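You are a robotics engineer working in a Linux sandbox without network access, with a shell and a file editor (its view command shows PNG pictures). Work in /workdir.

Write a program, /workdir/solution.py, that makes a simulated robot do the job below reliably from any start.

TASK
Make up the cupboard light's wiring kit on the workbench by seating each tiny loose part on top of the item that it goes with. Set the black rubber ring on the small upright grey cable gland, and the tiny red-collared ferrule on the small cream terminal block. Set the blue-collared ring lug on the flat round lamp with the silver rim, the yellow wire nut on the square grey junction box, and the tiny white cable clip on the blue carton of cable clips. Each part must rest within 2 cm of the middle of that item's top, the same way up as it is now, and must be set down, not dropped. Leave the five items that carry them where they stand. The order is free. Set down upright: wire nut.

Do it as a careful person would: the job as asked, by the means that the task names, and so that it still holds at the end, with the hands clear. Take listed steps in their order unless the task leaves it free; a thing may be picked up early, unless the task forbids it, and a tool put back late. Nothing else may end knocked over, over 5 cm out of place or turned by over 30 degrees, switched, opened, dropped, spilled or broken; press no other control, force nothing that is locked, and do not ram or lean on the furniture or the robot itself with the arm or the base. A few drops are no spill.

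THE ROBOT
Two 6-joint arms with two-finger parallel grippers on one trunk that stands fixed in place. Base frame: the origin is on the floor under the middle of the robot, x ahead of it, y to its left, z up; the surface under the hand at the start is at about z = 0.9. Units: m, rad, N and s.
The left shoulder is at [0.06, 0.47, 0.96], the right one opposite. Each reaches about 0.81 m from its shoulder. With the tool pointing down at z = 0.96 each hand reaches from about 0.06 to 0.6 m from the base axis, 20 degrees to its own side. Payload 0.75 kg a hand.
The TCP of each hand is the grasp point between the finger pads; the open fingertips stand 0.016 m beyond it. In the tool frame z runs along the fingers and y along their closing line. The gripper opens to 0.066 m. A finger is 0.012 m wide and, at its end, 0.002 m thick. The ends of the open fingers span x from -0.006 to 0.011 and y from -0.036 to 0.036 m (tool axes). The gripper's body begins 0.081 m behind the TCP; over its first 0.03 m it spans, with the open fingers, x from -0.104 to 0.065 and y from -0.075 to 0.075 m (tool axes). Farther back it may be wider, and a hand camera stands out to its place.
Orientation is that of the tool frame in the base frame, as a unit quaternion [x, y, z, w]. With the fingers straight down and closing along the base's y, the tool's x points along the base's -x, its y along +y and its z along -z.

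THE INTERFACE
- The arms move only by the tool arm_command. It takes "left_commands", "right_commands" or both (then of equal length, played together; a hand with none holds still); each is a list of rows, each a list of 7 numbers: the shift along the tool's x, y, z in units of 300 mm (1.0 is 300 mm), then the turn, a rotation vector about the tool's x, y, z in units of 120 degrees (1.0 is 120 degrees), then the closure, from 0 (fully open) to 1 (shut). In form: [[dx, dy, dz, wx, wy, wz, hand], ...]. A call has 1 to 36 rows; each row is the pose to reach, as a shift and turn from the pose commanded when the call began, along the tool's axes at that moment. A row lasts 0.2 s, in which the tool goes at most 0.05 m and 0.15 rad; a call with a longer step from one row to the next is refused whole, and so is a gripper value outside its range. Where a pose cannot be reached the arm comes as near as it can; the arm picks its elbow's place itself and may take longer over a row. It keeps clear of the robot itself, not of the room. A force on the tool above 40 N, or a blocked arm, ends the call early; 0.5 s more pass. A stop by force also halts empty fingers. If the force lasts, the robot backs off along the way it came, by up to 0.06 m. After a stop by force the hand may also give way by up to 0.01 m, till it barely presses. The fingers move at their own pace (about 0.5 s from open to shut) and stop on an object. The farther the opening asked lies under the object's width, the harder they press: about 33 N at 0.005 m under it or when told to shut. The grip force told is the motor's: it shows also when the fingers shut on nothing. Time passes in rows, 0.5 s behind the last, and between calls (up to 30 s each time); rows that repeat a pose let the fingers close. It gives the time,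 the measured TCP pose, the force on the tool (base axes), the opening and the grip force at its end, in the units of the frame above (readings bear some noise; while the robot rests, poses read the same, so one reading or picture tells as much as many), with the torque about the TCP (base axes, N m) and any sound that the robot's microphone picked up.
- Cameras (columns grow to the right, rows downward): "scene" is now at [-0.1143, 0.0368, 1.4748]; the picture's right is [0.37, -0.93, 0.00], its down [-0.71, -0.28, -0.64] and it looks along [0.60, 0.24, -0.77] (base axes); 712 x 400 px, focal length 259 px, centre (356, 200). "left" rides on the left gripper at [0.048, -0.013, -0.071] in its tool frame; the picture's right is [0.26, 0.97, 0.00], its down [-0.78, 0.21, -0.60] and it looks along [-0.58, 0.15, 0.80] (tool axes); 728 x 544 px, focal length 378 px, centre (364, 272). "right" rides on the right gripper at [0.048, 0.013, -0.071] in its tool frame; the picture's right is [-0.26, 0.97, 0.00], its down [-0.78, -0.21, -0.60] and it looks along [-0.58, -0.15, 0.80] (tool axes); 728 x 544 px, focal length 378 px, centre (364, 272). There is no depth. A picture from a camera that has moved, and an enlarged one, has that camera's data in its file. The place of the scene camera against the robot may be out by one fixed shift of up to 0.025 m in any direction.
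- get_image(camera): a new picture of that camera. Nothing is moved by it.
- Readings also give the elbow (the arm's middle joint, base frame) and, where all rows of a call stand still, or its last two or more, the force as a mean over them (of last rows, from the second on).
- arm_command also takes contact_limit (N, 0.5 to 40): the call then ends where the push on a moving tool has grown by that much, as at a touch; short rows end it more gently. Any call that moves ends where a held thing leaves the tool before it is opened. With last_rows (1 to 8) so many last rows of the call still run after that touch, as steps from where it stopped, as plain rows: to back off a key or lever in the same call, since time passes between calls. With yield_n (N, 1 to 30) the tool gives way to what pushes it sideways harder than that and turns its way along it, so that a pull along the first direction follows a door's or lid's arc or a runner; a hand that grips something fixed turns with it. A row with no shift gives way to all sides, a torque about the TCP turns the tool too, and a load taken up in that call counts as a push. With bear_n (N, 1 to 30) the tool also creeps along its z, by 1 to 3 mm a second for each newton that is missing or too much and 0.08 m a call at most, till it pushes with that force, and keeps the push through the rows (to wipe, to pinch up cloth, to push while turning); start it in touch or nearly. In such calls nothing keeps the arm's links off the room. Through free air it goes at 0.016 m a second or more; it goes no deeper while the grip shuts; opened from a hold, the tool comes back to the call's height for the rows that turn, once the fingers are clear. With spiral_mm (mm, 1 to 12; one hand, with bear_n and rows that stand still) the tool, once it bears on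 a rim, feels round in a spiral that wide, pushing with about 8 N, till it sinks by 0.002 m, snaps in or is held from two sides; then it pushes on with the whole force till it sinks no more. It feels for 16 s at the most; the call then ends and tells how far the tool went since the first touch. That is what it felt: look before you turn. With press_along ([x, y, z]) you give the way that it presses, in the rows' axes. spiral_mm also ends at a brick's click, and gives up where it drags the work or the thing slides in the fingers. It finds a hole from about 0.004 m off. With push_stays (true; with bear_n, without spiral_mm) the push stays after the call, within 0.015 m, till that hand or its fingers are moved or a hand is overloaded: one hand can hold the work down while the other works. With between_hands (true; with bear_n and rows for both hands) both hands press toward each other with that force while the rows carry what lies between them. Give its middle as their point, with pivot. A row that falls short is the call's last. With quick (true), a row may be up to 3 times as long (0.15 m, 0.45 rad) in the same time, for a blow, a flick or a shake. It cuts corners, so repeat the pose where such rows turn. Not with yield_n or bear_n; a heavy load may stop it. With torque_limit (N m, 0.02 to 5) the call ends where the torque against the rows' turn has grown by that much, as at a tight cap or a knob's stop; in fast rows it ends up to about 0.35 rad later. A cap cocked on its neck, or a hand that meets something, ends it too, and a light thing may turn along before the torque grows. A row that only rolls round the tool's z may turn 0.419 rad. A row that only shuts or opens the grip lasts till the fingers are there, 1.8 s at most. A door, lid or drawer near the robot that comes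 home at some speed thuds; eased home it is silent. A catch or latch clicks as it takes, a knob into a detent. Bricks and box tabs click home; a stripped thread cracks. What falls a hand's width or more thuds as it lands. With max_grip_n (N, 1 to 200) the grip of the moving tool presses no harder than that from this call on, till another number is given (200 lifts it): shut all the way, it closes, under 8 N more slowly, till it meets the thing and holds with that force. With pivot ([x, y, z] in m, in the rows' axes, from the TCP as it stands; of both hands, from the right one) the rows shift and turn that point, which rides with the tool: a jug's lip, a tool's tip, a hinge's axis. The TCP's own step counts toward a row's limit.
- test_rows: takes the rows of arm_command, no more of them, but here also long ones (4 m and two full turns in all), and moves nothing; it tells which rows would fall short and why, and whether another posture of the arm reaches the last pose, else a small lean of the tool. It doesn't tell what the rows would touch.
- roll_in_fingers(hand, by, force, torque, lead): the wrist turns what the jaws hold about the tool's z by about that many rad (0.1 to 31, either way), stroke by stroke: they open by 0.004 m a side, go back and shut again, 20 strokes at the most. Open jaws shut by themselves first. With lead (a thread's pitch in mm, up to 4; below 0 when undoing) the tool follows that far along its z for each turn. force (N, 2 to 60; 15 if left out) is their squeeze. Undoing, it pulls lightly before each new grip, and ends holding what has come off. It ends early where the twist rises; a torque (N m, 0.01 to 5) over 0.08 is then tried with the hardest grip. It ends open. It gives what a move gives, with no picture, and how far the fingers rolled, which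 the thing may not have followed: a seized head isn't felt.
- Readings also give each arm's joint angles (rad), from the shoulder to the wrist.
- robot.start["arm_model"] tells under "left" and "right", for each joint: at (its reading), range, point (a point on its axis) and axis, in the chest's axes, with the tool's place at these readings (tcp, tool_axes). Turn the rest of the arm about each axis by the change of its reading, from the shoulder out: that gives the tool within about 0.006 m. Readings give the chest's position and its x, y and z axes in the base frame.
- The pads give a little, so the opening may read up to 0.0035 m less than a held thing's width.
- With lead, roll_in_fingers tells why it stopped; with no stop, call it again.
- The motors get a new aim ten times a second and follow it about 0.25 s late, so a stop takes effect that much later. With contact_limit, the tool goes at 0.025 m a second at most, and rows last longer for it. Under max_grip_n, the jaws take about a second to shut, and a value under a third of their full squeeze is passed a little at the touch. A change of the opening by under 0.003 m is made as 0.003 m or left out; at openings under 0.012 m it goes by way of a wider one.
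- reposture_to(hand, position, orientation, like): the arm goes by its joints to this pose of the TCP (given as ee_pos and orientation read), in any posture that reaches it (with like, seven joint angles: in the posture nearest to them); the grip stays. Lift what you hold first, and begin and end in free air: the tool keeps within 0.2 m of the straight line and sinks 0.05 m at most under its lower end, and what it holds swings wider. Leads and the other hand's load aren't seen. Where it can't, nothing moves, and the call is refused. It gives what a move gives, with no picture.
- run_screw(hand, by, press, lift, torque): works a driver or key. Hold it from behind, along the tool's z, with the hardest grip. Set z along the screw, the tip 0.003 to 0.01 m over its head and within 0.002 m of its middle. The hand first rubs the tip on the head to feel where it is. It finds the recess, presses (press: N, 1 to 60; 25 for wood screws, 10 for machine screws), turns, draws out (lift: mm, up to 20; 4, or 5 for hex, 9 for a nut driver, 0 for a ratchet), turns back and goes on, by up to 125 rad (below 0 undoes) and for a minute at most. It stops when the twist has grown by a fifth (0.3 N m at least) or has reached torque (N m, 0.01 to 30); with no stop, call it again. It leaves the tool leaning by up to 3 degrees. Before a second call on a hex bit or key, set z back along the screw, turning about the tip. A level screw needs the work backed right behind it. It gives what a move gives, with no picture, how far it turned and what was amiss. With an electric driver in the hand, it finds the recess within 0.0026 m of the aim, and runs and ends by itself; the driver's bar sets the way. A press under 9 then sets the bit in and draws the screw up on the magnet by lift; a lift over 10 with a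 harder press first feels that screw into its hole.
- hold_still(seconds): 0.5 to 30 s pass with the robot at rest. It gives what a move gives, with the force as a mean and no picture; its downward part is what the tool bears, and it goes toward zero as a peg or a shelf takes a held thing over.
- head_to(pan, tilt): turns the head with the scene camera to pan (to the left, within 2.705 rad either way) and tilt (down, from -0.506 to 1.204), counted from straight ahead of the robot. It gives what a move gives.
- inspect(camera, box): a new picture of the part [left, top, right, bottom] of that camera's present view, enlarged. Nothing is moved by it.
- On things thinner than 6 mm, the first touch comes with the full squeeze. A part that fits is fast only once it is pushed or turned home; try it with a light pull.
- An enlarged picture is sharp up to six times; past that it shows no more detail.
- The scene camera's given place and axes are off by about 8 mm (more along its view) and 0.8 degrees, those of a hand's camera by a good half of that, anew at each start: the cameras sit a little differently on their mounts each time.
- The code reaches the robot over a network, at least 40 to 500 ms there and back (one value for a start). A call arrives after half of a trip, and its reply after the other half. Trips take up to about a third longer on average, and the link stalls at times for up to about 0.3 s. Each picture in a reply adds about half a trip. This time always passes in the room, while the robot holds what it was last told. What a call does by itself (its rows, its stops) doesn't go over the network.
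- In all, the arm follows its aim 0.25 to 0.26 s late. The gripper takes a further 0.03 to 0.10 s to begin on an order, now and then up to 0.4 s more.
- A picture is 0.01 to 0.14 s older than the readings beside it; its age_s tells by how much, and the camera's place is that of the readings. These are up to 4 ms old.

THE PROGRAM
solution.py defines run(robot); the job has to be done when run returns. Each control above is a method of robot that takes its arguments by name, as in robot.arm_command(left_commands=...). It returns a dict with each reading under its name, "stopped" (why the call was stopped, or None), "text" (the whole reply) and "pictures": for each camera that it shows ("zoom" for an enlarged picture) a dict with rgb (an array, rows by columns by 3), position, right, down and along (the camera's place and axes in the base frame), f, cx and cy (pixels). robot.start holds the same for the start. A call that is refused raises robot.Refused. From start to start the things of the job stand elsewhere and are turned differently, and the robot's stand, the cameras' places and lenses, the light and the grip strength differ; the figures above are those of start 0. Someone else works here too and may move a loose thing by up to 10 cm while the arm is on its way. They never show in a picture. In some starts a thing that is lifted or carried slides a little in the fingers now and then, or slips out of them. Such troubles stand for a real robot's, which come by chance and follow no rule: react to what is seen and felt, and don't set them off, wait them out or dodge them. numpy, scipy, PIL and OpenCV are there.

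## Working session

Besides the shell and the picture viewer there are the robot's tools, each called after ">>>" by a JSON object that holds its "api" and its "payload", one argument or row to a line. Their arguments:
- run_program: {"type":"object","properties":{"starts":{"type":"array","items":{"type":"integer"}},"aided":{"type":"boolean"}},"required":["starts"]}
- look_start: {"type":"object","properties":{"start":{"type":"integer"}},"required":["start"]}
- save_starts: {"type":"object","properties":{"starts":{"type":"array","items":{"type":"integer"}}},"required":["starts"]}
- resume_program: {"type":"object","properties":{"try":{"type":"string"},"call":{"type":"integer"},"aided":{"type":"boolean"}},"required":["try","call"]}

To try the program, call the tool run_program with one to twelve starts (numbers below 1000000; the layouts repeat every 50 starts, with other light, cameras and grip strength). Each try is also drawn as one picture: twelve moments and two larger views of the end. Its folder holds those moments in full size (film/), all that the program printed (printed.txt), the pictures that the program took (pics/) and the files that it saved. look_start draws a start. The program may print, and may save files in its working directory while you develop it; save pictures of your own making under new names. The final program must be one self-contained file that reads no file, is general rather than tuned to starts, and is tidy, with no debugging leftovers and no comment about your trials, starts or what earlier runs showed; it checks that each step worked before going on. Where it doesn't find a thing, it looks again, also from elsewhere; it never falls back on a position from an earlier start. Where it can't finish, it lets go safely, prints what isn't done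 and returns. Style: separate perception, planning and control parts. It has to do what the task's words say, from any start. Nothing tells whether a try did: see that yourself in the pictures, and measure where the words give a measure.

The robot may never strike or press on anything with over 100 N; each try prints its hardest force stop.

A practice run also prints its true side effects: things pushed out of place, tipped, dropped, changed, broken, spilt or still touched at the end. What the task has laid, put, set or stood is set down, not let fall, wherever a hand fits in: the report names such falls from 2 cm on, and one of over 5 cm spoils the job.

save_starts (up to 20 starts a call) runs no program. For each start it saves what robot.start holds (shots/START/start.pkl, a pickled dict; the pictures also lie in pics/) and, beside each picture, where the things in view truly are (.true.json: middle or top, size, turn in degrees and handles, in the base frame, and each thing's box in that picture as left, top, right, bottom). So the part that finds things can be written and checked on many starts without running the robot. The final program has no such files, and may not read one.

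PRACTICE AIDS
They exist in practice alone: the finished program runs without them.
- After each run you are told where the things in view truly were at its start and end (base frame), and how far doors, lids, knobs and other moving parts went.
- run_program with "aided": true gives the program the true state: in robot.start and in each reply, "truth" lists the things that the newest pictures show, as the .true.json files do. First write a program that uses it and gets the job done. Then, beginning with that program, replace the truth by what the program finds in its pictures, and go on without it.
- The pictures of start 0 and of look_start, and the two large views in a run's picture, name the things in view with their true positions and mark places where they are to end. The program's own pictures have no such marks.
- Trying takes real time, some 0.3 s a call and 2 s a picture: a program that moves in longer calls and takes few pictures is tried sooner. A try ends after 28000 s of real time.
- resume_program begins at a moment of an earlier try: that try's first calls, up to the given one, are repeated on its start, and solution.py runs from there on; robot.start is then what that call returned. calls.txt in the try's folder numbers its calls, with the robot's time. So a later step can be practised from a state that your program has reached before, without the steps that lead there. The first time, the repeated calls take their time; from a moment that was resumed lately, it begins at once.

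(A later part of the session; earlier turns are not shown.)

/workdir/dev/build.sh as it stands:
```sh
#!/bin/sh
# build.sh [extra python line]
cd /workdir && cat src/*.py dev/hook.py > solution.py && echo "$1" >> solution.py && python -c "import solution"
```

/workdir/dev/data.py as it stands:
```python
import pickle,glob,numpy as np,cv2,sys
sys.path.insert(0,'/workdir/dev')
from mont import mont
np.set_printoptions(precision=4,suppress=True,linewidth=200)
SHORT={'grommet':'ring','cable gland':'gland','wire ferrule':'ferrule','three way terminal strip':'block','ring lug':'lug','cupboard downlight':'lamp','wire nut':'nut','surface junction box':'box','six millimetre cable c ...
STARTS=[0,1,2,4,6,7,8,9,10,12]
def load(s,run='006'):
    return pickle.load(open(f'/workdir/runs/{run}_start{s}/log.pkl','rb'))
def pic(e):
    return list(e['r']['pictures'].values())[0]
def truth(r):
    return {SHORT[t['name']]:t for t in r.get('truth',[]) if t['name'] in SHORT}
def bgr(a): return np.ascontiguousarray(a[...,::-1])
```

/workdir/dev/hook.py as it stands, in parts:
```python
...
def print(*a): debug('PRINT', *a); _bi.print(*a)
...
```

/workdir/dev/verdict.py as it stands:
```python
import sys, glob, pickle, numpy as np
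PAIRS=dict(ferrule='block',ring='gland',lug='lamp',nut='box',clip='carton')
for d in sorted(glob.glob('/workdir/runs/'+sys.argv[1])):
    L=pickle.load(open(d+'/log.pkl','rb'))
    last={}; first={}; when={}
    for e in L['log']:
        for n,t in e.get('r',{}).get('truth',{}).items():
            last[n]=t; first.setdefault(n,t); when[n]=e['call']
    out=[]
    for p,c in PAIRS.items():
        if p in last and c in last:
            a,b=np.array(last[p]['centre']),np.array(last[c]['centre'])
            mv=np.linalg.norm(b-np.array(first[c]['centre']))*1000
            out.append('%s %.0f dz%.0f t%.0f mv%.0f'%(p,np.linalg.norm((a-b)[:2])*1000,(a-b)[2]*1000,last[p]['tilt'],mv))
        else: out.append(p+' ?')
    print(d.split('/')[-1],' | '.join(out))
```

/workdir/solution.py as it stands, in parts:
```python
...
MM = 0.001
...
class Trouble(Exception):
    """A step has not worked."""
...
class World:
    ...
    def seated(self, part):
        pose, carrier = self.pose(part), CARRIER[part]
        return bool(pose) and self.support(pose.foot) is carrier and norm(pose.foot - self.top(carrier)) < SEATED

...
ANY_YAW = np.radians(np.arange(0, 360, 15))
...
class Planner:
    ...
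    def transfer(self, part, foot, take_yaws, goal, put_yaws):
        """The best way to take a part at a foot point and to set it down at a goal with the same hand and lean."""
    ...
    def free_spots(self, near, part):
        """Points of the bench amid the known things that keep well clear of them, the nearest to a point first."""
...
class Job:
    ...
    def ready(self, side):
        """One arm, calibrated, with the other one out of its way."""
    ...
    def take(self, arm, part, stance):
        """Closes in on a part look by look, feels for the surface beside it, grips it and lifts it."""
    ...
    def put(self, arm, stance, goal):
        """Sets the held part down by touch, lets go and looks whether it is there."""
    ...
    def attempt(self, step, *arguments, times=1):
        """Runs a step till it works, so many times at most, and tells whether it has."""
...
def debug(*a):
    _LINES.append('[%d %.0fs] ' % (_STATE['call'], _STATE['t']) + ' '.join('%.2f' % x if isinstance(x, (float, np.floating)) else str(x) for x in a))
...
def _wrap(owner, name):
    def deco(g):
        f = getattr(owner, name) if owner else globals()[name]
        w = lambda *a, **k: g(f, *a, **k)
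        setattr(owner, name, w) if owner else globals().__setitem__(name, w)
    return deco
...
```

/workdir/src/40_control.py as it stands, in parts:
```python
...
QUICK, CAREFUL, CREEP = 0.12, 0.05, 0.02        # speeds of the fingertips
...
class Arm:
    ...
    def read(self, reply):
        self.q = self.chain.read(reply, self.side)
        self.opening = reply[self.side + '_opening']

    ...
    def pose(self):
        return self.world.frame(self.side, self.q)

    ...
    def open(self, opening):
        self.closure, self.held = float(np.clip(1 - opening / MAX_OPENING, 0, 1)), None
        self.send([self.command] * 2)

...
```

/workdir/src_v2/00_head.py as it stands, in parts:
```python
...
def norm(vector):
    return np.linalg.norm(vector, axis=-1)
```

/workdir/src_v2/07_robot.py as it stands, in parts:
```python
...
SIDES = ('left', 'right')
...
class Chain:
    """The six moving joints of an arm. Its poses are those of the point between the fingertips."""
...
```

>>> {"api": "run_program", "payload": {
  "starts": [100,102,105,106,108,112,1063,2066,30017,400019],
  "aided": true
}}

```text
start 100: the program ran to its end; ended at 349 s after 185 calls; force stops 0; side effects: none; picture: runs/013_start100/film.png
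truly, at the start (base frame, m): wire nut middle [0.511, -0.053, 0.911], turned -19.0 degrees; surface junction box middle [0.464, -0.164, 0.92], turned -3.0 degrees; ring lug middle [0.28, 0.051, 0.903], turned -114.0 degrees; cupboard downlight middle [0.437, -0.019, 0.906], turned 91.0 degrees; three way terminal strip middle [0.423, 0.191, 0.907], turned -136.0 degrees; grommet middle [0.452, 0.235, 0.903], turned 10.0 degrees; cable gland middle [0.415, 0.129, 0.915], turned -145.0 degrees; six millimetre cable clip middle [0.312, 0.178, 0.904], turned 9.0 degrees; cable clip box middle [0.395, 0.327, 0.927], turned -82.0 degrees; press-in hinge middle [0.364, -0.703, 0.912], turned -10.0 degrees; press-in hinge middle [0.334, -0.854, 0.912], turned 6.0 degrees; glue block middle [0.59, -0.57, 0.915], turned -76.0 degrees; front panel dowel middle [0.584, 0.322, 0.931], slid to 0.0 (shut 0.0, open 0.01); bar handle middle [0.4, -0.95, 0.905], turned -20.0 degrees; seated hinge middle [0.49, -0.943, 0.919], turned -89.0 degrees; bored door middle [0.65, -0.84, 0.909], turned -89.0 degrees
truly, at the end (base frame, m): wire nut middle [0.463, -0.164, 0.951], turned -19.0 degrees; surface junction box middle [0.465, -0.163, 0.92], turned -3.0 degrees; cupboard downlight middle [0.437, -0.019, 0.906], turned 92.0 degrees; wire ferrule middle [0.425, 0.192, 0.917], turned 60.0 degrees; three way terminal strip middle [0.424, 0.191, 0.907], turned -136.0 degrees; grommet middle [0.415, 0.128, 0.933], turned 10.0 degrees; cable gland middle [0.415, 0.129, 0.915], turned -145.0 degrees; six millimetre cable clip middle [0.394, 0.328, 0.959], turned 15.0 degrees; cable clip box middle [0.395, 0.327, 0.927], turned -82.0 degrees; press-in hinge middle [0.364, -0.703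, 0.912], turned -10.0 degrees; moisture meter power button middle [0.347, 0.745, 0.929], slid to -0.0 (shut 0.0, open 0.002); moisture meter middle [0.377, 0.751, 0.913], turned -78.0 degrees; distance meter middle [0.37, 0.84, 0.914], turned -96.0 degrees; press-in hinge middle [0.334, -0.854, 0.912], turned 6.0 degrees; glue block middle [0.59, -0.57, 0.915], turned -76.0 degrees; oak worktop offcut middle [0.64, 0.54, 0.914], turned -88.0 degrees
truly, parts that move: front panel dowel slides from 0 (shut) to 10 (open) mm: 0 at the start, 0 to 0 on the way, 0 at the end; moisture meter power button slides from 0 (shut) to 2 (open) mm: -0 at the start, -0 to -0 on the way, -0 at the end; middle panel dowel slides from 0 (shut) to 10 (open) mm: 0 at the start, 0 to 0 on the way, 0 at the end; misplaced screw turns from 0 (shut) to 1080 (open) degrees: 1080 at the start, 1080 to 1080 on the way, 1080 at the end; hinge plate screw turns from 0 (shut) to 1080 (open) degrees: 0 at the start, 0 to 0 on the way, 0 at the end; cam lock turns from 0 (shut) to 180 (open) degrees: 0 at the start, 0 to 0 on the way, 0 at the end; hinge plate screw thread slides from 0 (shut) to 9 (open) mm: 0 at the start, 0 to 0 on the way, 0 at the end
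Trouble: the ring lug is not where it was.

start 102: the program ran to its end; ended at 491 s after 252 calls; force stops 0; side effects: none; picture: runs/013_start102/film.png
truly, at the start (base frame, m): wire nut middle [0.362, -0.239, 0.911], turned -151.0 degrees; surface junction box middle [0.463, -0.233, 0.92], turned 175.0 degrees; ring lug middle [0.417, 0.017, 0.903], turned 132.0 degrees; cupboard downlight middle [0.528, -0.12, 0.906], turned -83.0 degrees; wire ferrule middle [0.437, 0.07, 0.903], turned 123.0 degrees; three way terminal strip middle [0.527, 0.055, 0.907], turned 45.0 degrees; grommet middle [0.535, 0.166, 0.903], turned -72.0 degrees; cable gland middle [0.53, 0.227, 0.915], turned -20.0 degrees; six millimetre cable clip middle [0.462, 0.13, 0.904], turned 79.0 degrees; cable clip box middle [0.522, 0.414, 0.927], turned 24.0 degrees; hinge plate screw middle [0.687, -0.082, 0.928], turned to 0.0 degrees (shut 0.0, open 1080.0)
truly, at the end (base frame, m): wire nut middle [0.462, -0.233, 0.951], turned -152.0 degrees; surface junction box middle [0.463, -0.233, 0.92], turned 175.0 degrees; ring lug middle [0.532, -0.115, 0.915], turned 45.0 degrees; cupboard downlight middle [0.529, -0.119, 0.906], turned -83.0 degrees; three way terminal strip middle [0.528, 0.055, 0.907], turned 45.0 degrees; grommet middle [0.53, 0.227, 0.933], turned -57.0 degrees; cable gland middle [0.531, 0.227, 0.915], turned -20.0 degrees; six millimetre cable clip middle [0.521, 0.416, 0.959], turned 136.0 degrees; cable clip box middle [0.522, 0.414, 0.927], turned 24.0 degrees; press-in hinge middle [0.414, -0.703, 0.912], turned -10.0 degrees; moisture meter power button middle [0.397, 0.745, 0.929], slid to -0.0 (shut 0.0, open 0.002);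 moisture meter middle [0.427, 0.751, 0.913], turned -78.0 degrees; distance meter power button middle [0.394, 0.843, 0.931], slid to -0.0 (shut 0.0, open 0.002); measure button middle [0.423, 0.84, 0.931], slid to -0.0 (shut 0.0, open 0.002); press-in hinge middle [0.384, -0.854, 0.912], turned 6.0 degrees; distance meter middle [0.42, 0.84, 0.914], turned -96.0 degrees
truly, parts that move: hinge plate screw turns from 0 (shut) to 1080 (open) degrees: 0 at the start, 0 to 0 on the way, 0 at the end; front panel dowel slides from 0 (shut) to 10 (open) mm: 0 at the start, 0 to 0 on the way, 0 at the end; middle panel dowel slides from 0 (shut) to 10 (open) mm: 0 at the start, 0 to 0 on the way, 0 at the end; moisture meter power button slides from 0 (shut) to 2 (open) mm: -0 at the start, -0 to -0 on the way, -0 at the end; distance meter power button slides from 0 (shut) to 2 (open) mm: -0 at the start, -0 to -0 on the way, -0 at the end; measure button slides from 0 (shut) to 2 (open) mm: -0 at the start, -0 to -0 on the way, -0 at the end; misplaced screw turns from 0 (shut) to 1080 (open) degrees: 1080 at the start, 1080 to 1080 on the way, 1080 at the end; front runner screw turns from 0 (shut) to 1080 (open) degrees: 0 at the start, 0 to 0 on the way, 0 at the end
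Trouble: the wire nut is not where it was.

start 105: the program ran to its end; ended at 375 s after 170 calls; force stops 0; side effects: wire ferrule4 tipped; picture: runs/013_start105/film.png
truly, at the start (base frame, m): wire nut middle [0.309, -0.233, 0.911], turned -161.0 degrees; surface junction box middle [0.453, -0.221, 0.92], turned 115.0 degrees; ring lug middle [0.372, -0.202, 0.903], turned -50.0 degrees; cupboard downlight middle [0.446, -0.08, 0.906], turned -124.0 degrees; wire ferrule middle [0.271, 0.048, 0.903], turned 180.0 degrees; three way terminal strip middle [0.364, 0.071, 0.907], turned 35.0 degrees; grommet middle [0.295, 0.146, 0.903], turned 167.0 degrees; cable gland middle [0.433, 0.099, 0.915], turned -174.0 degrees; six millimetre cable clip middle [0.31, 0.3, 0.904], turned 63.0 degrees; cable clip box middle [0.439, 0.261, 0.927], turned -131.0 degrees; front panel dowel middle [0.584, 0.272, 0.931], slid to 0.0 (shut 0.0, open 0.01); hinge plate screw middle [0.637, -0.132, 0.928], turned to 0.0 degrees (shut 0.0, open 1080.0); middle panel dowel middle [0.664, 0.274, 0.931], slid to 0.0 (shut 0.0, open 0.01); misplaced screw middle [0.669, 0.079, 0.917], turned to 1080.0 degrees (shut 0.0, open 1080.0); cabinet side panel middle [0.7, 0.05, 0.913], turned -88.0 degrees
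truly, at the end (base frame, m): wire nut middle [0.45, -0.223, 0.951], turned -176.0 degrees; surface junction box middle [0.453, -0.221, 0.92], turned 115.0 degrees; ring lug middle [0.452, -0.082, 0.915], turned -16.0 degrees; cupboard downlight middle [0.446, -0.08, 0.906], turned -124.0 degrees; three way terminal strip middle [0.365, 0.07, 0.907], turned 35.0 degrees; grommet middle [0.433, 0.098, 0.933], turned 179.0 degrees; cable gland middle [0.434, 0.098, 0.915], turned -175.0 degrees; six millimetre cable clip middle [0.438, 0.261, 0.959], turned 106.0 degrees; cable clip box middle [0.439, 0.261, 0.927], turned -131.0 degrees; moisture meter power button middle [0.347, 0.695, 0.929], slid to -0.0 (shut 0.0, open 0.002); moisture meter middle [0.377, 0.701, 0.913], turned -78.0 degrees; press-in hinge middle [0.364, -0.753, 0.912], turned -10.0 degrees; distance meter power button middle [0.344, 0.793, 0.931], slid to -0.0 (shut 0.0, open 0.002); measure button middle [0.373, 0.79, 0.931], slid to -0.0 (shut 0.0, open 0.002); distance meter middle [0.37, 0.79, 0.914], turned -96.0 degrees; glue block middle [0.59, -0.62, 0.915], turned -76.0 degrees
truly, parts that move: front panel dowel slides from 0 (shut) to 10 (open) mm: 0 at the start, 0 to 0 on the way, 0 at the end; hinge plate screw turns from 0 (shut) to 1080 (open) degrees: 0 at the start, 0 to 0 on the way, 0 at the end; middle panel dowel slides from 0 (shut) to 10 (open) mm: 0 at the start, 0 to 0 on the way, 0 at the end; misplaced screw turns from 0 (shut) to 1080 (open) degrees: 1080 at the start, 1080 to 1080 on the way, 1080 at the end; moisture meter power button slides from 0 (shut) to 2 (open) mm: -0 at the start, -0 to -0 on the way, -0 at the end; distance meter power button slides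 from 0 (shut) to 2 (open) mm: -0 at the start, -0 to -0 on the way, -0 at the end; measure button slides from 0 (shut) to 2 (open) mm: -0 at the start, -0 to -0 on the way, -0 at the end; hinge plate screw thread slides from 0 (shut) to 9 (open) mm: 0 at the start, 0 to 0 on the way, 0 at the end

start 106: the program ran to its end; ended at 332 s after 188 calls; force stops 0; side effects: none; picture: runs/013_start106/film.png
truly, at the start (base frame, m): wire nut middle [0.361, -0.119, 0.911], turned -21.0 degrees; surface junction box middle [0.513, -0.116, 0.92], turned 70.0 degrees; ring lug middle [0.377, 0.107, 0.903], turned 136.0 degrees; cupboard downlight middle [0.487, 0.034, 0.906], turned 84.0 degrees; wire ferrule middle [0.421, 0.045, 0.903], turned -24.0 degrees; three way terminal strip middle [0.503, 0.098, 0.907], turned -176.0 degrees; grommet middle [0.355, 0.241, 0.903], turned -65.0 degrees; cable gland middle [0.527, 0.284, 0.915], turned -64.0 degrees; six millimetre cable clip middle [0.389, 0.393, 0.904], turned 6.0 degrees; cable clip box middle [0.513, 0.364, 0.927], turned 160.0 degrees; front panel dowel middle [0.634, 0.322, 0.931], slid to 0.0 (shut 0.0, open 0.01); middle panel dowel middle [0.714, 0.324, 0.931], slid to 0.0 (shut 0.0, open 0.01); misplaced screw middle [0.719, 0.129, 0.917], turned to 1080.0 degrees (shut 0.0, open 1080.0); hinge plate screw middle [0.687, -0.082, 0.928], turned to 0.0 degrees (shut 0.0, open 1080.0)
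truly, at the end (base frame, m): wire nut middle [0.512, -0.115, 0.951], turned -32.0 degrees; surface junction box middle [0.513, -0.116, 0.92], turned 70.0 degrees; cupboard downlight middle [0.488, 0.034, 0.906], turned 84.0 degrees; three way terminal strip middle [0.502, 0.098, 0.907], turned -176.0 degrees; grommet middle [0.527, 0.284, 0.933], turned -79.0 degrees; cable gland middle [0.528, 0.284, 0.915], turned -63.0 degrees; six millimetre cable clip middle [0.513, 0.364, 0.959], turned 14.0 degrees; cable clip box middle [0.513, 0.364, 0.927], turned 160.0 degrees; press-in hinge middle [0.414, -0.703, 0.912], turned -10.0 degrees; moisture meter middle [0.427, 0.751, 0.913], turned -78.0 degrees; press-in hinge middle [0.384, -0.854, 0.912], turned 6.0 degrees; distance meter middle [0.42, 0.84, 0.914], turned -96.0 degrees; glue block middle [0.64, -0.57, 0.915], turned -76.0 degrees; oak worktop offcut middle [0.69, 0.54, 0.914], turned -88.0 degrees; bar handle middle [0.45, -0.95, 0.905], turned -20.0 degrees; rubber mallet middle [0.395, 1.011, 0.927], turned -87.0 degrees
truly, parts that move: front panel dowel slides from 0 (shut) to 10 (open) mm: 0 at the start, 0 to 0 on the way, 0 at the end; middle panel dowel slides from 0 (shut) to 10 (open) mm: 0 at the start, 0 to 0 on the way, 0 at the end; misplaced screw turns from 0 (shut) to 1080 (open) degrees: 1080 at the start, 1080 to 1080 on the way, 1080 at the end; hinge plate screw turns from 0 (shut) to 1080 (open) degrees: 0 at the start, 0 to 0 on the way, 0 at the end; hinge plate screw thread slides from 0 (shut) to 9 (open) mm: 0 at the start, 0 to 0 on the way, 0 at the end; cam lock turns from 0 (shut) to 180 (open) degrees: 0 at the start, 0 to 0 on the way, 0 at the end; back runner screw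 turns from 0 (shut) to 1080 (open) degrees: 0 at the start, 0 to 0 on the way, 0 at the end; back runner screw thread slides from 0 (shut) to 9 (open) mm: 0 at the start, 0 to 0 on the way, 0 at the end
Trouble: the ring lug is not where it was.

start 108: the program ran to its end; ended at 374 s after 186 calls; force stops 0; side effects: none; picture: runs/013_start108/film.png
truly, at the start (base frame, m): wire nut middle [0.394, -0.291, 0.911], turned -39.0 degrees; surface junction box middle [0.48, -0.239, 0.92], turned -1.0 degrees; ring lug middle [0.431, -0.167, 0.903], turned 133.0 degrees; cupboard downlight middle [0.515, -0.04, 0.906], turned 100.0 degrees; wire ferrule middle [0.359, -0.031, 0.903], turned 93.0 degrees; three way terminal strip middle [0.561, 0.146, 0.907], turned 92.0 degrees; grommet middle [0.323, 0.13, 0.903], turned -11.0 degrees; cable gland middle [0.498, 0.101, 0.915], turned 70.0 degrees; cable clip box middle [0.521, 0.27, 0.927], turned -56.0 degrees; front panel dowel middle [0.634, 0.272, 0.931], slid to 0.0 (shut 0.0, open 0.01)
truly, at the end (base frame, m): wire nut middle [0.48, -0.238, 0.951], turned -39.0 degrees; surface junction box middle [0.48, -0.239, 0.92], turned -1.0 degrees; cupboard downlight middle [0.516, -0.039, 0.906], turned 100.0 degrees; wire ferrule middle [0.557, 0.148, 0.917], turned 120.0 degrees; three way terminal strip middle [0.561, 0.147, 0.907], turned 92.0 degrees; grommet middle [0.497, 0.102, 0.933], turned 21.0 degrees; cable gland middle [0.5, 0.1, 0.915], turned 71.0 degrees; six millimetre cable clip middle [0.52, 0.271, 0.959], turned 14.0 degrees; cable clip box middle [0.521, 0.27, 0.927], turned -56.0 degrees; moisture meter power button middle [0.397, 0.695, 0.929],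 slid to -0.0 (shut 0.0, open 0.002); moisture meter middle [0.427, 0.701, 0.913], turned -78.0 degrees; press-in hinge middle [0.414, -0.753, 0.912], turned -10.0 degrees; distance meter power button middle [0.394, 0.793, 0.931], slid to -0.0 (shut 0.0, open 0.002); measure button middle [0.423, 0.79, 0.931], slid to -0.0 (shut 0.0, open 0.002); distance meter middle [0.42, 0.79, 0.914], turned -96.0 degrees; press-in hinge middle [0.384, -0.904, 0.912], turned 6.0 degrees
truly, parts that move: front panel dowel slides from 0 (shut) to 10 (open) mm: 0 at the start, 0 to 0 on the way, 0 at the end; middle panel dowel slides from 0 (shut) to 10 (open) mm: 0 at the start, 0 to 0 on the way, 0 at the end; hinge plate screw turns from 0 (shut) to 1080 (open) degrees: 0 at the start, 0 to 0 on the way, 0 at the end; hinge plate screw thread slides from 0 (shut) to 9 (open) mm: 0 at the start, 0 to 0 on the way, 0 at the end; moisture meter power button slides from 0 (shut) to 2 (open) mm: -0 at the start, -0 to -0 on the way, -0 at the end; distance meter power button slides from 0 (shut) to 2 (open) mm: -0 at the start, -0 to -0 on the way, -0 at the end; measure button slides from 0 (shut) to 2 (open) mm: -0 at the start, -0 to -0 on the way, -0 at the end; misplaced screw turns from 0 (shut) to 1080 (open) degrees: 1080 at the start, 1080 to 1080 on the way, 1080 at the end
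Trouble: the rubber ring is not where it was.

start 112: the program ran to its end; ended at 393 s after 228 calls; force stops 0; side effects: none; picture: runs/013_start112/film.png
truly, at the start (base frame, m): wire nut middle [0.383, -0.259, 0.911], turned 132.0 degrees; surface junction box middle [0.382, -0.15, 0.92], turned -8.0 degrees; ring lug middle [0.341, -0.036, 0.903], turned 174.0 degrees; cupboard downlight middle [0.427, -0.053, 0.906], turned -99.0 degrees; wire ferrule middle [0.508, 0.006, 0.903], turned -138.0 degrees; three way terminal strip middle [0.442, 0.16, 0.907], turned -168.0 degrees; grommet middle [0.373, 0.036, 0.903], turned 175.0 degrees; cable gland middle [0.457, 0.095, 0.915], turned 84.0 degrees; six millimetre cable clip middle [0.384, 0.26, 0.904], turned 140.0 degrees; cable clip box middle [0.409, 0.36, 0.927], turned 12.0 degrees; front panel dowel middle [0.584, 0.272, 0.931], slid to 0.0 (shut 0.0, open 0.01); hinge plate screw middle [0.637, -0.131, 0.928], turned to 0.0 degrees (shut 0.0, open 1080.0); middle panel dowel middle [0.664, 0.274, 0.931], slid to 0.0 (shut 0.0, open 0.01); misplaced screw middle [0.669, 0.079, 0.917], turned to 1080.0 degrees (shut 0.0, open 1080.0); cabinet side panel middle [0.7, 0.05, 0.913], turned -88.0 degrees
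truly, at the end (base frame, m): wire nut middle [0.379, -0.154, 0.951], turned 132.0 degrees; surface junction box middle [0.382, -0.15, 0.92], turned -8.0 degrees; ring lug middle [0.421, -0.054, 0.915], turned -165.0 degrees; cupboard downlight middle [0.427, -0.053, 0.906], turned -99.0 degrees; three way terminal strip middle [0.444, 0.16, 0.907], turned -168.0 degrees; grommet middle [0.459, 0.095, 0.933], turned -171.0 degrees; cable gland middle [0.458, 0.094, 0.915], turned 83.0 degrees; six millimetre cable clip middle [0.407, 0.36, 0.959], turned 150.0 degrees; cable clip box middle [0.409, 0.36, 0.927], turned 12.0 degrees; moisture meter power button middle [0.346, 0.695, 0.929], slid to -0.0 (shut 0.0, open 0.002); moisture meter middle [0.377, 0.702, 0.913], turned -78.0 degrees; press-in hinge middle [0.364, -0.753, 0.912], turned -10.0 degrees; distance meter power button middle [0.343, 0.793, 0.931], slid to -0.0 (shut 0.0, open 0.002); measure button middle [0.373, 0.79, 0.931], slid to -0.0 (shut 0.0, open 0.002); distance meter middle [0.37, 0.79, 0.914], turned -96.0 degrees; glue block middle [0.59, -0.62, 0.915], turned -76.0 degrees
truly, parts that move: front panel dowel slides from 0 (shut) to 10 (open) mm: 0 at the start, 0 to 0 on the way, 0 at the end; hinge plate screw turns from 0 (shut) to 1080 (open) degrees: 0 at the start, 0 to 0 on the way, 0 at the end; middle panel dowel slides from 0 (shut) to 10 (open) mm: 0 at the start, 0 to 0 on the way, 0 at the end; misplaced screw turns from 0 (shut) to 1080 (open) degrees: 1080 at the start, 1080 to 1080 on the way, 1080 at the end; moisture meter power button slides from 0 (shut) to 2 (open) mm: -0 at the start, -0 to -0 on the way, -0 at the end; measure button slides from 0 (shut) to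 2 (open) mm: -0 at the start, -0 to -0 on the way, -0 at the end; distance meter power button slides from 0 (shut) to 2 (open) mm: -0 at the start, -0 to -0 on the way, -0 at the end; hinge plate screw thread slides from 0 (shut) to 9 (open) mm: 0 at the start, 0 to 0 on the way, 0 at the end

start 1063: the program ran to its end; ended at 316 s after 181 calls; force stops 0; side effects: none; picture: runs/013_start1063/film.png
truly, at the start (base frame, m): wire nut middle [0.443, -0.254, 0.911], turned 30.0 degrees; surface junction box middle [0.482, -0.183, 0.92], turned -168.0 degrees; ring lug middle [0.323, -0.055, 0.903], turned -105.0 degrees; cupboard downlight middle [0.462, -0.078, 0.906], turned -74.0 degrees; wire ferrule middle [0.357, 0.046, 0.903], turned -15.0 degrees; three way terminal strip middle [0.481, 0.052, 0.907], turned 40.0 degrees; grommet middle [0.397, 0.156, 0.903], turned -52.0 degrees; cable gland middle [0.431, 0.083, 0.915], turned 65.0 degrees; six millimetre cable clip middle [0.462, 0.142, 0.904], turned -7.0 degrees; cable clip box middle [0.501, 0.243, 0.927], turned 86.0 degrees; hinge plate screw middle [0.687, -0.132, 0.928], turned to 0.0 degrees (shut 0.0, open 1080.0); front panel dowel middle [0.634, 0.272, 0.931], slid to 0.0 (shut 0.0, open 0.01)
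truly, at the end (base frame, m): wire nut middle [0.482, -0.183, 0.951], turned 30.0 degrees; surface junction box middle [0.483, -0.182, 0.92], turned -168.0 degrees; ring lug middle [0.459, -0.083, 0.915], turned -120.0 degrees; cupboard downlight middle [0.463, -0.078, 0.906], turned -74.0 degrees; three way terminal strip middle [0.482, 0.051, 0.907], turned 40.0 degrees; grommet middle [0.432, 0.083, 0.933], turned -49.0 degrees; cable gland middle [0.432, 0.082, 0.915], turned 66.0 degrees; six millimetre cable clip middle [0.5, 0.242, 0.959], turned 1.0 degrees; cable clip box middle [0.501, 0.243, 0.927], turned 86.0 degrees; moisture meter middle [0.427, 0.701, 0.913], turned -78.0 degrees; press-in hinge middle [0.414, -0.753, 0.912], turned -10.0 degrees; distance meter middle [0.42, 0.79, 0.914], turned -96.0 degrees; press-in hinge middle [0.384, -0.904, 0.912], turned 6.0 degrees; rubber mallet middle [0.395, 0.961, 0.927], turned -87.0 degrees; glue block middle [0.64, -0.62, 0.915], turned -76.0 degrees; plinth strip middle [0.65, -0.42, 0.908], turned -88.0 degrees
truly, parts that move: hinge plate screw turns from 0 (shut) to 1080 (open) degrees: 0 at the start, 0 to 0 on the way, 0 at the end; front panel dowel slides from 0 (shut) to 10 (open) mm: 0 at the start, 0 to 0 on the way, 0 at the end; middle panel dowel slides from 0 (shut) to 10 (open) mm: 0 at the start, 0 to 0 on the way, 0 at the end; misplaced screw turns from 0 (shut) to 1080 (open) degrees: 1080 at the start, 1080 to 1080 on the way, 1080 at the end; back runner screw turns from 0 (shut) to 1080 (open) degrees: 0 at the start, 0 to 0 on the way, 0 at the end; back runner screw thread slides from 0 (shut) to 9 (open) mm: 0 at the start, 0 to 0 on the way, 0 at the end; hinge plate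 screw thread slides from 0 (shut) to 9 (open) mm: 0 at the start, 0 to 0 on the way, 0 at the end; cam lock turns from 0 (shut) to 180 (open) degrees: 0 at the start, 0 to 0 on the way, 0 at the end

start 2066: the program ran to its end; ended at 311 s after 179 calls; force stops 0; side effects: none; picture: runs/013_start2066/film.png
truly, at the start (base frame, m): surface junction box middle [0.521, -0.263, 0.92], turned 7.0 degrees; cupboard downlight middle [0.525, -0.125, 0.906], turned 3.0 degrees; wire ferrule middle [0.329, -0.057, 0.903], turned -154.0 degrees; three way terminal strip middle [0.483, -0.006, 0.907], turned 136.0 degrees; grommet middle [0.414, 0.092, 0.903], turned 90.0 degrees; cable gland middle [0.495, 0.064, 0.915], turned 102.0 degrees; six millimetre cable clip middle [0.338, 0.148, 0.904], turned -42.0 degrees; cable clip box middle [0.461, 0.266, 0.927], turned 20.0 degrees; press-in hinge middle [0.414, -0.803, 0.912], turned -10.0 degrees; press-in hinge middle [0.384, -0.954, 0.912], turned 6.0 degrees; glue block middle [0.64, -0.67, 0.915], turned -76.0 degrees; bar handle middle [0.45, -1.05, 0.905], turned -20.0 degrees; front panel dowel middle [0.634, 0.222, 0.931], slid to 0.0 (shut 0.0, open 0.01); seated hinge middle [0.54, -1.043, 0.919], turned -89.0 degrees; plinth strip middle [0.65, -0.47, 0.908], turned -88.0 degrees
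truly, at the end (base frame, m): wire nut middle [0.519, -0.263, 0.951], turned 167.0 degrees; surface junction box middle [0.521, -0.263, 0.92], turned 7.0 degrees; ring lug middle [0.519, -0.127, 0.915], turned -150.0 degrees; cupboard downlight middle [0.526, -0.124, 0.906], turned 3.0 degrees; three way terminal strip middle [0.484, -0.005, 0.907], turned 136.0 degrees; grommet middle [0.495, 0.063, 0.933], turned 90.0 degrees; cable gland middle [0.497, 0.062, 0.915], turned 103.0 degrees; six millimetre cable clip middle [0.457, 0.267, 0.959], turned -14.0 degrees; cable clip box middle [0.461, 0.266, 0.927], turned 20.0 degrees; moisture meter middle [0.427, 0.652, 0.913], turned -78.0 degrees; distance meter middle [0.42, 0.74, 0.914], turned -96.0 degrees; press-in hinge middle [0.414, -0.803, 0.912], turned -10.0 degrees; rubber mallet middle [0.395, 0.911, 0.927], turned -87.0 degrees; glue block middle [0.64, -0.67, 0.915], turned -76.0 degrees; press-in hinge middle [0.384, -0.954, 0.912], turned 6.0 degrees; plinth strip middle [0.65, -0.47, 0.908], turned -88.0 degrees
truly, parts that move: front panel dowel slides from 0 (shut) to 10 (open) mm: 0 at the start, 0 to 0 on the way, 0 at the end; moisture meter power button slides from 0 (shut) to 2 (open) mm: -0 at the start, -0 to -0 on the way, -0 at the end; hinge plate screw turns from 0 (shut) to 1080 (open) degrees: 0 at the start, 0 to 0 on the way, 0 at the end; cam lock turns from 0 (shut) to 180 (open) degrees: 0 at the start, 0 to 0 on the way, 0 at the end; misplaced screw turns from 0 (shut) to 1080 (open) degrees: 1080 at the start, 1080 to 1080 on the way, 1080 at the end; middle panel dowel slides from 0 (shut) to 10 (open) mm: 0 at the start, 0 to 0 on the way, 0 at the end; front runner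 screw turns from 0 (shut) to 1080 (open) degrees: 0 at the start, 0 to 0 on the way, 0 at the end; front runner screw thread slides from 0 (shut) to 9 (open) mm: 0 at the start, 0 to 0 on the way, 0 at the end

start 30017: the program ran to its end; ended at 326 s after 172 calls; force stops 0; side effects: none; picture: runs/013_start30017/film.png
truly, at the start (base frame, m): wire nut middle [0.332, -0.165, 0.911], turned 30.0 degrees; surface junction box middle [0.425, -0.22, 0.92], turned 91.0 degrees; ring lug middle [0.413, -0.111, 0.903], turned 136.0 degrees; cupboard downlight middle [0.48, -0.103, 0.906], turned -7.0 degrees; wire ferrule middle [0.391, 0.14, 0.903], turned -80.0 degrees; three way terminal strip middle [0.43, 0.125, 0.907], turned -136.0 degrees; grommet middle [0.344, 0.215, 0.903], turned 151.0 degrees; cable gland middle [0.481, 0.182, 0.915], turned 20.0 degrees; six millimetre cable clip middle [0.463, 0.265, 0.904], turned -80.0 degrees; cable clip box middle [0.447, 0.399, 0.927], turned 18.0 degrees; front panel dowel middle [0.584, 0.322, 0.931], slid to 0.0 (shut 0.0, open 0.01); hinge plate screw middle [0.637, -0.081, 0.928], turned to 0.0 degrees (shut 0.0, open 1080.0); misplaced screw middle [0.669, 0.129, 0.917], turned to 1080.0 degrees (shut 0.0, open 1080.0); middle panel dowel middle [0.664, 0.324, 0.931], slid to 0.0 (shut 0.0, open 0.01)
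truly, at the end (base frame, m): wire nut middle [0.425, -0.22, 0.951], turned 15.0 degrees; surface junction box middle [0.426, -0.219, 0.92], turned 91.0 degrees; ring lug middle [0.475, -0.105, 0.915], turned -165.0 degrees; cupboard downlight middle [0.482, -0.101, 0.906], turned -7.0 degrees; three way terminal strip middle [0.431, 0.125, 0.907], turned -136.0 degrees; grommet middle [0.481, 0.182, 0.933], turned 166.0 degrees; cable gland middle [0.481, 0.182, 0.915], turned 20.0 degrees; six millimetre cable clip middle [0.447, 0.398, 0.959], turned -60.0 degrees; cable clip box middle [0.447, 0.399, 0.927], turned 18.0 degrees; press-in hinge middle [0.364, -0.703, 0.912], turned -10.0 degrees; moisture meter power button middle [0.346, 0.745, 0.929], slid to -0.0 (shut 0.0, open 0.002); moisture meter middle [0.377, 0.752, 0.913], turned -78.0 degrees; distance meter power button middle [0.343, 0.843, 0.931], slid to -0.0 (shut 0.0, open 0.002); measure button middle [0.373, 0.84, 0.931], slid to -0.0 (shut 0.0, open 0.002); press-in hinge middle [0.334, -0.854, 0.912], turned 6.0 degrees; distance meter middle [0.37, 0.84, 0.914], turned -96.0 degrees
truly, parts that move: front panel dowel slides from 0 (shut) to 10 (open) mm: 0 at the start, 0 to 0 on the way, 0 at the end; hinge plate screw turns from 0 (shut) to 1080 (open) degrees: 0 at the start, 0 to 0 on the way, 0 at the end; misplaced screw turns from 0 (shut) to 1080 (open) degrees: 1080 at the start, 1080 to 1080 on the way, 1080 at the end; middle panel dowel slides from 0 (shut) to 10 (open) mm: 0 at the start, 0 to 0 on the way, 0 at the end; moisture meter power button slides from 0 (shut) to 2 (open) mm: -0 at the start, -0 to -0 on the way, -0 at the end; distance meter power button slides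 from 0 (shut) to 2 (open) mm: -0 at the start, -0 to -0 on the way, -0 at the end; measure button slides from 0 (shut) to 2 (open) mm: -0 at the start, -0 to -0 on the way, -0 at the end; hinge plate screw thread slides from 0 (shut) to 9 (open) mm: 0 at the start, 0 to 0 on the way, 0 at the end

start 400019: the program ran to its end; ended at 317 s after 189 calls; force stops 0; side effects: none; picture: runs/013_start400019/film.png
truly, at the start (base frame, m): wire nut middle [0.357, -0.233, 0.911], turned -136.0 degrees; surface junction box middle [0.473, -0.197, 0.92], turned -161.0 degrees; ring lug middle [0.348, -0.141, 0.903], turned -172.0 degrees; cupboard downlight middle [0.452, -0.011, 0.906], turned -50.0 degrees; wire ferrule middle [0.343, 0.127, 0.903], turned 53.0 degrees; three way terminal strip middle [0.445, 0.215, 0.907], turned 33.0 degrees; grommet middle [0.359, 0.164, 0.903], turned 5.0 degrees; cable gland middle [0.41, 0.087, 0.915], turned -114.0 degrees; cable clip box middle [0.361, 0.315, 0.927], turned -69.0 degrees; front panel dowel middle [0.584, 0.322, 0.931], slid to 0.0 (shut 0.0, open 0.01); hinge plate screw middle [0.637, -0.081, 0.928], turned to 0.0 degrees (shut 0.0, open 1080.0); misplaced screw middle [0.669, 0.129, 0.917], turned to 1080.0 degrees (shut 0.0, open 1080.0); middle panel dowel middle [0.664, 0.324, 0.931], slid to 0.0 (shut 0.0, open 0.01)
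truly, at the end (base frame, m): wire nut middle [0.473, -0.197, 0.951], turned -136.0 degrees; surface junction box middle [0.473, -0.197, 0.92], turned -161.0 degrees; cupboard downlight middle [0.453, -0.011, 0.906], turned -50.0 degrees; wire ferrule middle [0.443, 0.216, 0.917], turned 31.0 degrees; three way terminal strip middle [0.446, 0.214, 0.907], turned 33.0 degrees; grommet middle [0.411, 0.086, 0.933], turned 5.0 degrees; cable gland middle [0.411, 0.086, 0.915], turned -114.0 degrees; six millimetre cable clip middle [0.36, 0.315, 0.959], turned -150.0 degrees; cable clip box middle [0.361, 0.315, 0.927], turned -69.0 degrees; press-in hinge middle [0.364, -0.703, 0.912], turned -10.0 degrees; moisture meter power button middle [0.346, 0.745, 0.929], slid to -0.0 (shut 0.0, open 0.002); moisture meter middle [0.377, 0.752, 0.913], turned -78.0 degrees; distance meter middle [0.37, 0.84, 0.914], turned -96.0 degrees; press-in hinge middle [0.334, -0.854, 0.912], turned 6.0 degrees; glue block middle [0.59, -0.57, 0.915], turned -76.0 degrees; oak worktop offcut middle [0.64, 0.54, 0.914], turned -88.0 degrees
truly, parts that move: front panel dowel slides from 0 (shut) to 10 (open) mm: 0 at the start, 0 to 0 on the way, 0 at the end; hinge plate screw turns from 0 (shut) to 1080 (open) degrees: 0 at the start, 0 to 0 on the way, 0 at the end; misplaced screw turns from 0 (shut) to 1080 (open) degrees: 1080 at the start, 1080 to 1080 on the way, 1080 at the end; middle panel dowel slides from 0 (shut) to 10 (open) mm: 0 at the start, 0 to 0 on the way, 0 at the end; moisture meter power button slides from 0 (shut) to 2 (open) mm: -0 at the start, -0 to -0 on the way, -0 at the end; hinge plate screw thread slides from 0 (shut) to 9 (open) mm: 0 at the start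, 0 to 0 on the way, 0 at the end; cam lock turns from 0 (shut) to 180 (open) degrees: 0 at the start, 0 to 0 on the way, 0 at the end
Trouble: the ferrule is not where it was.
```

```bash
cd /workdir && python dev/verdict.py '013_*' | sed 's/ dz[0-9]*//g; s/013_start//'; sed -n '/PART ferrule/,/PART rubber/p' runs/013_start105/debug.txt | sed -E 's/ +/ /g'; grep -h -E "STOP" runs/013_*/debug.txt
```

```text
100 ferrule 1 t0 mv1 | ring 1 t0 mv0 | lug 4 t0 mv0 | nut 2 t0 mv1 | clip 1 t0 mv0
102 ferrule 2 t0 mv1 | ring 1 t0 mv1 | lug 5 t0 mv1 | nut 1 t0 mv0 | clip 2 t0 mv0
105 ferrule 1 t60 mv1 | ring 1 t0 mv1 | lug 6 t0 mv0 | nut 4 t0 mv0 | clip 1 t0 mv0
106 ferrule 2 t0 mv1 | ring 1 t0 mv1 | lug 7 t0 mv1 | nut 1 t0 mv0 | clip 0 t0 mv0
1063 ferrule 1 t0 mv1 | ring 1 t0 mv1 | lug 6 t0 mv1 | nut 1 t0 mv1 | clip 1 t0 mv0
108 ferrule 4 t0 mv1 | ring 4 t0 mv2 | lug 8 t0 mv1 | nut 1 t0 mv0 | clip 1 t0 mv0
112 ferrule 1 t0 mv2 | ring 1 t0 mv1 | lug 6 t0 mv0 | nut 5 t0 mv0 | clip 2 t0 mv0
2066 ferrule 6 t0 mv1 | ring 2 t0 mv3 | lug 8 t0 mv1 | nut 2 t0 mv0 | clip 4 t0 mv0
30017 ferrule 1 t0 mv1 | ring 0 t0 mv0 | lug 8 t0 mv3 | nut 1 t0 mv1 | clip 1 t0 mv0
400019 ferrule 4 t0 mv1 | ring 0 t0 mv1 | lug 8 t0 mv1 | nut 0 t0 mv0 | clip 1 t0 mv0
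[11 20s] PART ferrule 0.08 l0 q1.4 l0 q1.2
[20 51s] mount 60.17
[32 76s] T [-0.4 -0.8 -0.3]
[34 81s] truth: ferrule 0.272 0.047 0.903 -178 0
[34 81s] G 5.90
[35 83s] truth: ferrule 0.272 0.046 0.917 -178 0
[36 86s] truth: ferrule 0.379 0.079 0.956 -150 1
[37 86s] truth: ferrule 0.381 0.08 0.956 -149 1
[38 89s] truth: ferrule 0.363 0.071 0.937 -149 1
[39 91s] truth: ferrule 0.361 0.07 0.922 -150 1
[40 92s] truth: ferrule 0.364 0.071 0.923 -150 1
[41 95s] truth: ferrule 0.364 0.072 0.917 -149 0
[43 99s] PT [ 1.7 0.2 -0.1]
[45 102s] truth: ferrule 0.365 0.071 0.919 -149 0
[45 102s] E [1.4 0.7 2.3]
[45 102s] set ferrule [369.1 69.2 914. ]
[46 104s] truth: ferrule 0.366 0.069 0.917 -150 60
[48 106s] PART rubber ring 0.06 l10 q1.9 l10 q1.2
```

```bash
cd /workdir/dev && cat > t15.py <<'EOF'
# rise per step from the pressed state through relax and ease_off, for the ferrule
from lib import *
import os
np.set_printoptions(precision=1, suppress=True, linewidth=200)
for d in sorted(glob.glob('/workdir/runs/'+sys.argv[1])):
    D=pickle.load(open(d+'/log.pkl','rb')); ch={h:Chain(D['start'],h) for h in SIDES}; L=D['log']
    for i,e in enumerate(L[:-2]):
        if e['name']=='follow' and e['speed']==CREEP and L[i+1]['name']=='arm_command' and L[i+2]['name']!='follow':
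            h=e['side']; c=ch[h]
            if not 0.005<L[i+1]['r'][h+'_opening']<0.0067 or 'ferrule' not in L[i+1]['r']['truth'] or abs(L[i+1]['r']['truth']['ferrule']['centre'][2]-0.917)>0.004: continue
            if norm(np.array(L[i+1]['r']['truth']['ferrule']['centre'])-L[i+1]['r'][h+'_ee_pos'])>0.03: continue
            p0=c.pose(e['q'])[0]; s=[]; f=[L[i-1]['r'][h+'_contact_force'][2]]
            for n in L[i+1:]:
                if n['name']=='follow': break
                if n['name']!='arm_command': continue
                p=c.pose(c.read(n['r'],h))[0]; s.append('%.1f'%((p-p0)[2]*1000)); f.append(n['r'][h+'_contact_force'][2])
                if n['r'][h+'_opening']>0.01: break
            print(os.path.basename(d)[9:],'q2 %.1f'%e['q'][2],'dz',*s,' F',*['%.0f'%x for x in f],' xy',(p-p0)[:2]*1000)
EOF
python t15.py '013_*'; python t15.py '011_*'
```

```text
100 q2 1.5 dz 0.4 0.4 0.5 0.8 1.6 1.7  F 19 0 1 -4 -6 -7 1  xy [-1.3  0.8]
102 q2 1.0 dz 0.2 0.2 0.3 0.2 0.3 0.8 1.4 1.7  F 14 2 0 -1 -6 -7 -7 -9 -4  xy [-1.7  2.4]
105 q2 1.2 dz 0.1 0.6 2.5 2.5  F 18 -3 -6 -5 2  xy [ 0.2 -0. ]
106 q2 1.2 dz 1.8 0.2  F 16 3 2  xy [-1.8  0.3]
106 q2 1.2 dz 1.0 0.9 0.8 1.0 3.2 5.1  F 14 5 -3 -5 -7 -5 -5  xy [-1.  0.]
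1063 q2 0.9 dz 0.1 0.2 0.3 0.4 0.3 3.0 5.9  F 16 7 4 -2 -3 -4 -6 -2  xy [-0.   0.5]
108 q2 0.9 dz 0.5 0.5 0.6 0.6 0.8 2.4 4.1  F 18 2 1 -2 -4 -6 -7 -6  xy [-1.1  1.6]
112 q2 1.6 dz 0.2 0.5 0.6 0.7 1.7 1.8  F 12 -2 -5 -4 -6 -6 1  xy [-1.1  1. ]
2066 q2 1.0 dz 0.5 0.5 0.4 0.4 0.4 0.7 1.2 4.4  F 8 2 2 -0 -4 -5 -4 -6 -6  xy [-2.  -0.6]
30017 q2 1.2 dz 0.3 0.4 0.8 1.2 1.9  F 18 1 -4 -6 -6 -6  xy [-0.2  1.2]
400019 q2 1.4 dz 0.2 0.2 0.3 0.4 0.7 1.0 1.2  F 19 2 -1 -2 -5 -5 -7 2  xy [-2.3  0.8]
11 q2 1.0 dz 0.2 0.5 0.5 0.6 0.7 1.5 2.0  F 7 -4 2 -2 -5 -4 -4 -6  xy [-1.7  1.5]
13 q2 1.1 dz 0.4 0.5 1.1 1.3  F 14 -3 -5 -4 -1  xy [-0.8  0.2]
14 q2 1.3 dz 0.1 0.2 0.3 0.7 1.1  F 19 1 -1 -4 -5 -5  xy [-0.4  0.7]
15 q2 1.1 dz 0.5 0.4 0.5 0.9 1.2 3.8  F 13 -5 -5 -4 -2 -5 -6  xy [-1.2  0.4]
16 q2 0.9 dz 0.1 -0.1 1.1 1.4  F 10 -1 -4 -3 -4  xy [-1.1 -0.7]
17 q2 1.2 dz 0.9 0.9 1.0 1.3 2.7 3.1  F 18 -4 -1 -6 -5 -6 -6  xy [-0.5  0.6]
18 q2 1.0 dz 1.2 1.5 1.4 1.6 1.7 2.4 5.2  F 11 -5 -1 -3 -3 -6 -5 -5  xy [-0.4  1.1]
19 q2 1.4 dz -0.1 -0.1 0.1 0.4 1.3 1.7  F 18 -3 -3 -6 -4 -8 -2  xy [-1.2  0.4]
```

```bash
cd /workdir && cat > dev/stress.py <<'EOF'

# ---- stress test: one part to and fro
_RNG = np.random.default_rng(int(_time.time()))
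@_wrap(Arm, 'ease_off')
def _(f, s):
    v = _RNG.choice(_VARIANTS); debug('VARIANT', v)
    if v == 'ease': f(s)
    if v == 'two': held = s.held; s.open(held.width + 6.5 * MM); s.held = held
def _stress(s):
    s.attempt(s.survey, times=3)
    def away(part):
        pose = s.world.pose(part)
        spots = s.planner.free_spots(np.zeros(3), part)
        for _ in range(12):
            spot = spots[_RNG.integers(len(spots))]
            if abs(spot[1] - pose.foot[1]) > 0.25 or spot[0] < 0.3 or spot[0] > 0.5: continue
            yaws = [pose.yaw, pose.yaw + np.pi] if part.symmetry else ANY_YAW
            move = s.planner.transfer(part, pose.foot, yaws, spot, _RNG.choice(ANY_YAW, 3))
            if move.cost < 1.6: break
        else: raise Trouble('no spot')
        debug('AWAY', part.name, round(move.cost, 2), *['%s%d q%.1f' % (t.side[0], round(np.degrees(t.lean)), t.q[2]) for t in (move.take, move.put)])
        arm = s.ready(move.take.side); s.take(arm, part, move.take); s.put(arm, move.put, spot)
    for i in range(_CYCLES):
        part = _PARTS[(i // 2) % len(_PARTS)]
        if not s.attempt(away if s.world.seated(part) else s.seat, part):
            s.attempt(s.clear_hands, times=3); s.attempt(s.survey, times=3)
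Job.work = _stress
EOF
cat > dev/t16.py <<'EOF'
# stress statistics: rolls at grip and at release, carrier shifts
import sys,glob,pickle,re,numpy as np,collections
part,carrier=sys.argv[2],sys.argv[3]
S=collections.defaultdict(list); grips=[]
for d in sorted(glob.glob('/workdir/runs/'+sys.argv[1])):
    L={e['call']:e for e in pickle.load(open(d+'/log.pkl','rb'))['log'] if 'r' in e}
    def T(c,n,back=True):
        for k in (range(c,0,-1) if back else range(c,c+30)):
            if k in L and n in L[k]['r']['truth']: return L[k]['r']['truth'][n]
    lines=[re.match(r'\[(\d+) \d+s\] (.*)',l) for l in open(d+'/debug.txt')]; lines=[(int(m[1]),m[2]) for m in lines if m]
    for i,(c,l) in enumerate(lines):
        if l.startswith(('PART','AWAY','RELAY')): cur=l
        if l.startswith('PRINT'): print(d[-9:],c,l)
        if l.startswith('T '): tl=l
        if l.startswith('PT '): pt=l
        if l.startswith('G '):
            a,b=T(c-1,part),T(c+1,part); r=abs(a['tilt']-b['tilt']); grips.append((float(l[2:]),r))
            if r>6: print(d[-9:],c,'GRIP roll',r,l,tl,cur)
        if l.startswith('VARIANT'):
            e=next(k for k in range(c+1,c+30) if L[k]['name']=='get_image')
            a,b=T(c,part),T(e,part); ca,cb=T(c,carrier),T(e,carrier); on=cur.startswith('PART')
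            r=abs(a['tilt']-b['tilt']); mv=np.linalg.norm(np.array(ca['centre'])-cb['centre'])*1000; pm=np.linalg.norm((np.array(a['centre'])-b['centre'])[:2])*1000
            S[(l[8:],on)].append((r,mv,pm,abs(ca['yaw']-cb['yaw'])))
            if r>6: print(d[-9:],c,'RELEASE roll',r,l,pt,cur)
for k,v in sorted(S.items()):
    v=np.array(v); print(k,len(v),'rolls',(v[:,0]>20).sum(),'carrier shift mean %.1f max %.1f'%(v[:,1].mean(),v[:,1].max()),'turn max',v[:,3].max(),'part shift mean %.1f max %.1f'%(v[:,2].mean(),v[:,2].max()))
g=np.array(grips); print('grips',len(g),'rolls',(g[:,1]>6).sum(),'opening',np.percentile(g[:,0],[0,5,50,95,100]))
EOF
sh dev/build.sh "$(cat dev/stress.py)
_VARIANTS=['ease','plain','plain','two']; _CYCLES=60; _PARTS=[FERRULE]" && tail -3 solution.py
```

```text
            s.attempt(s.clear_hands, times=3); s.attempt(s.survey, times=3)
Job.work = _stress
_VARIANTS=['ease','plain','plain','two']; _CYCLES=60; _PARTS=[FERRULE]
```

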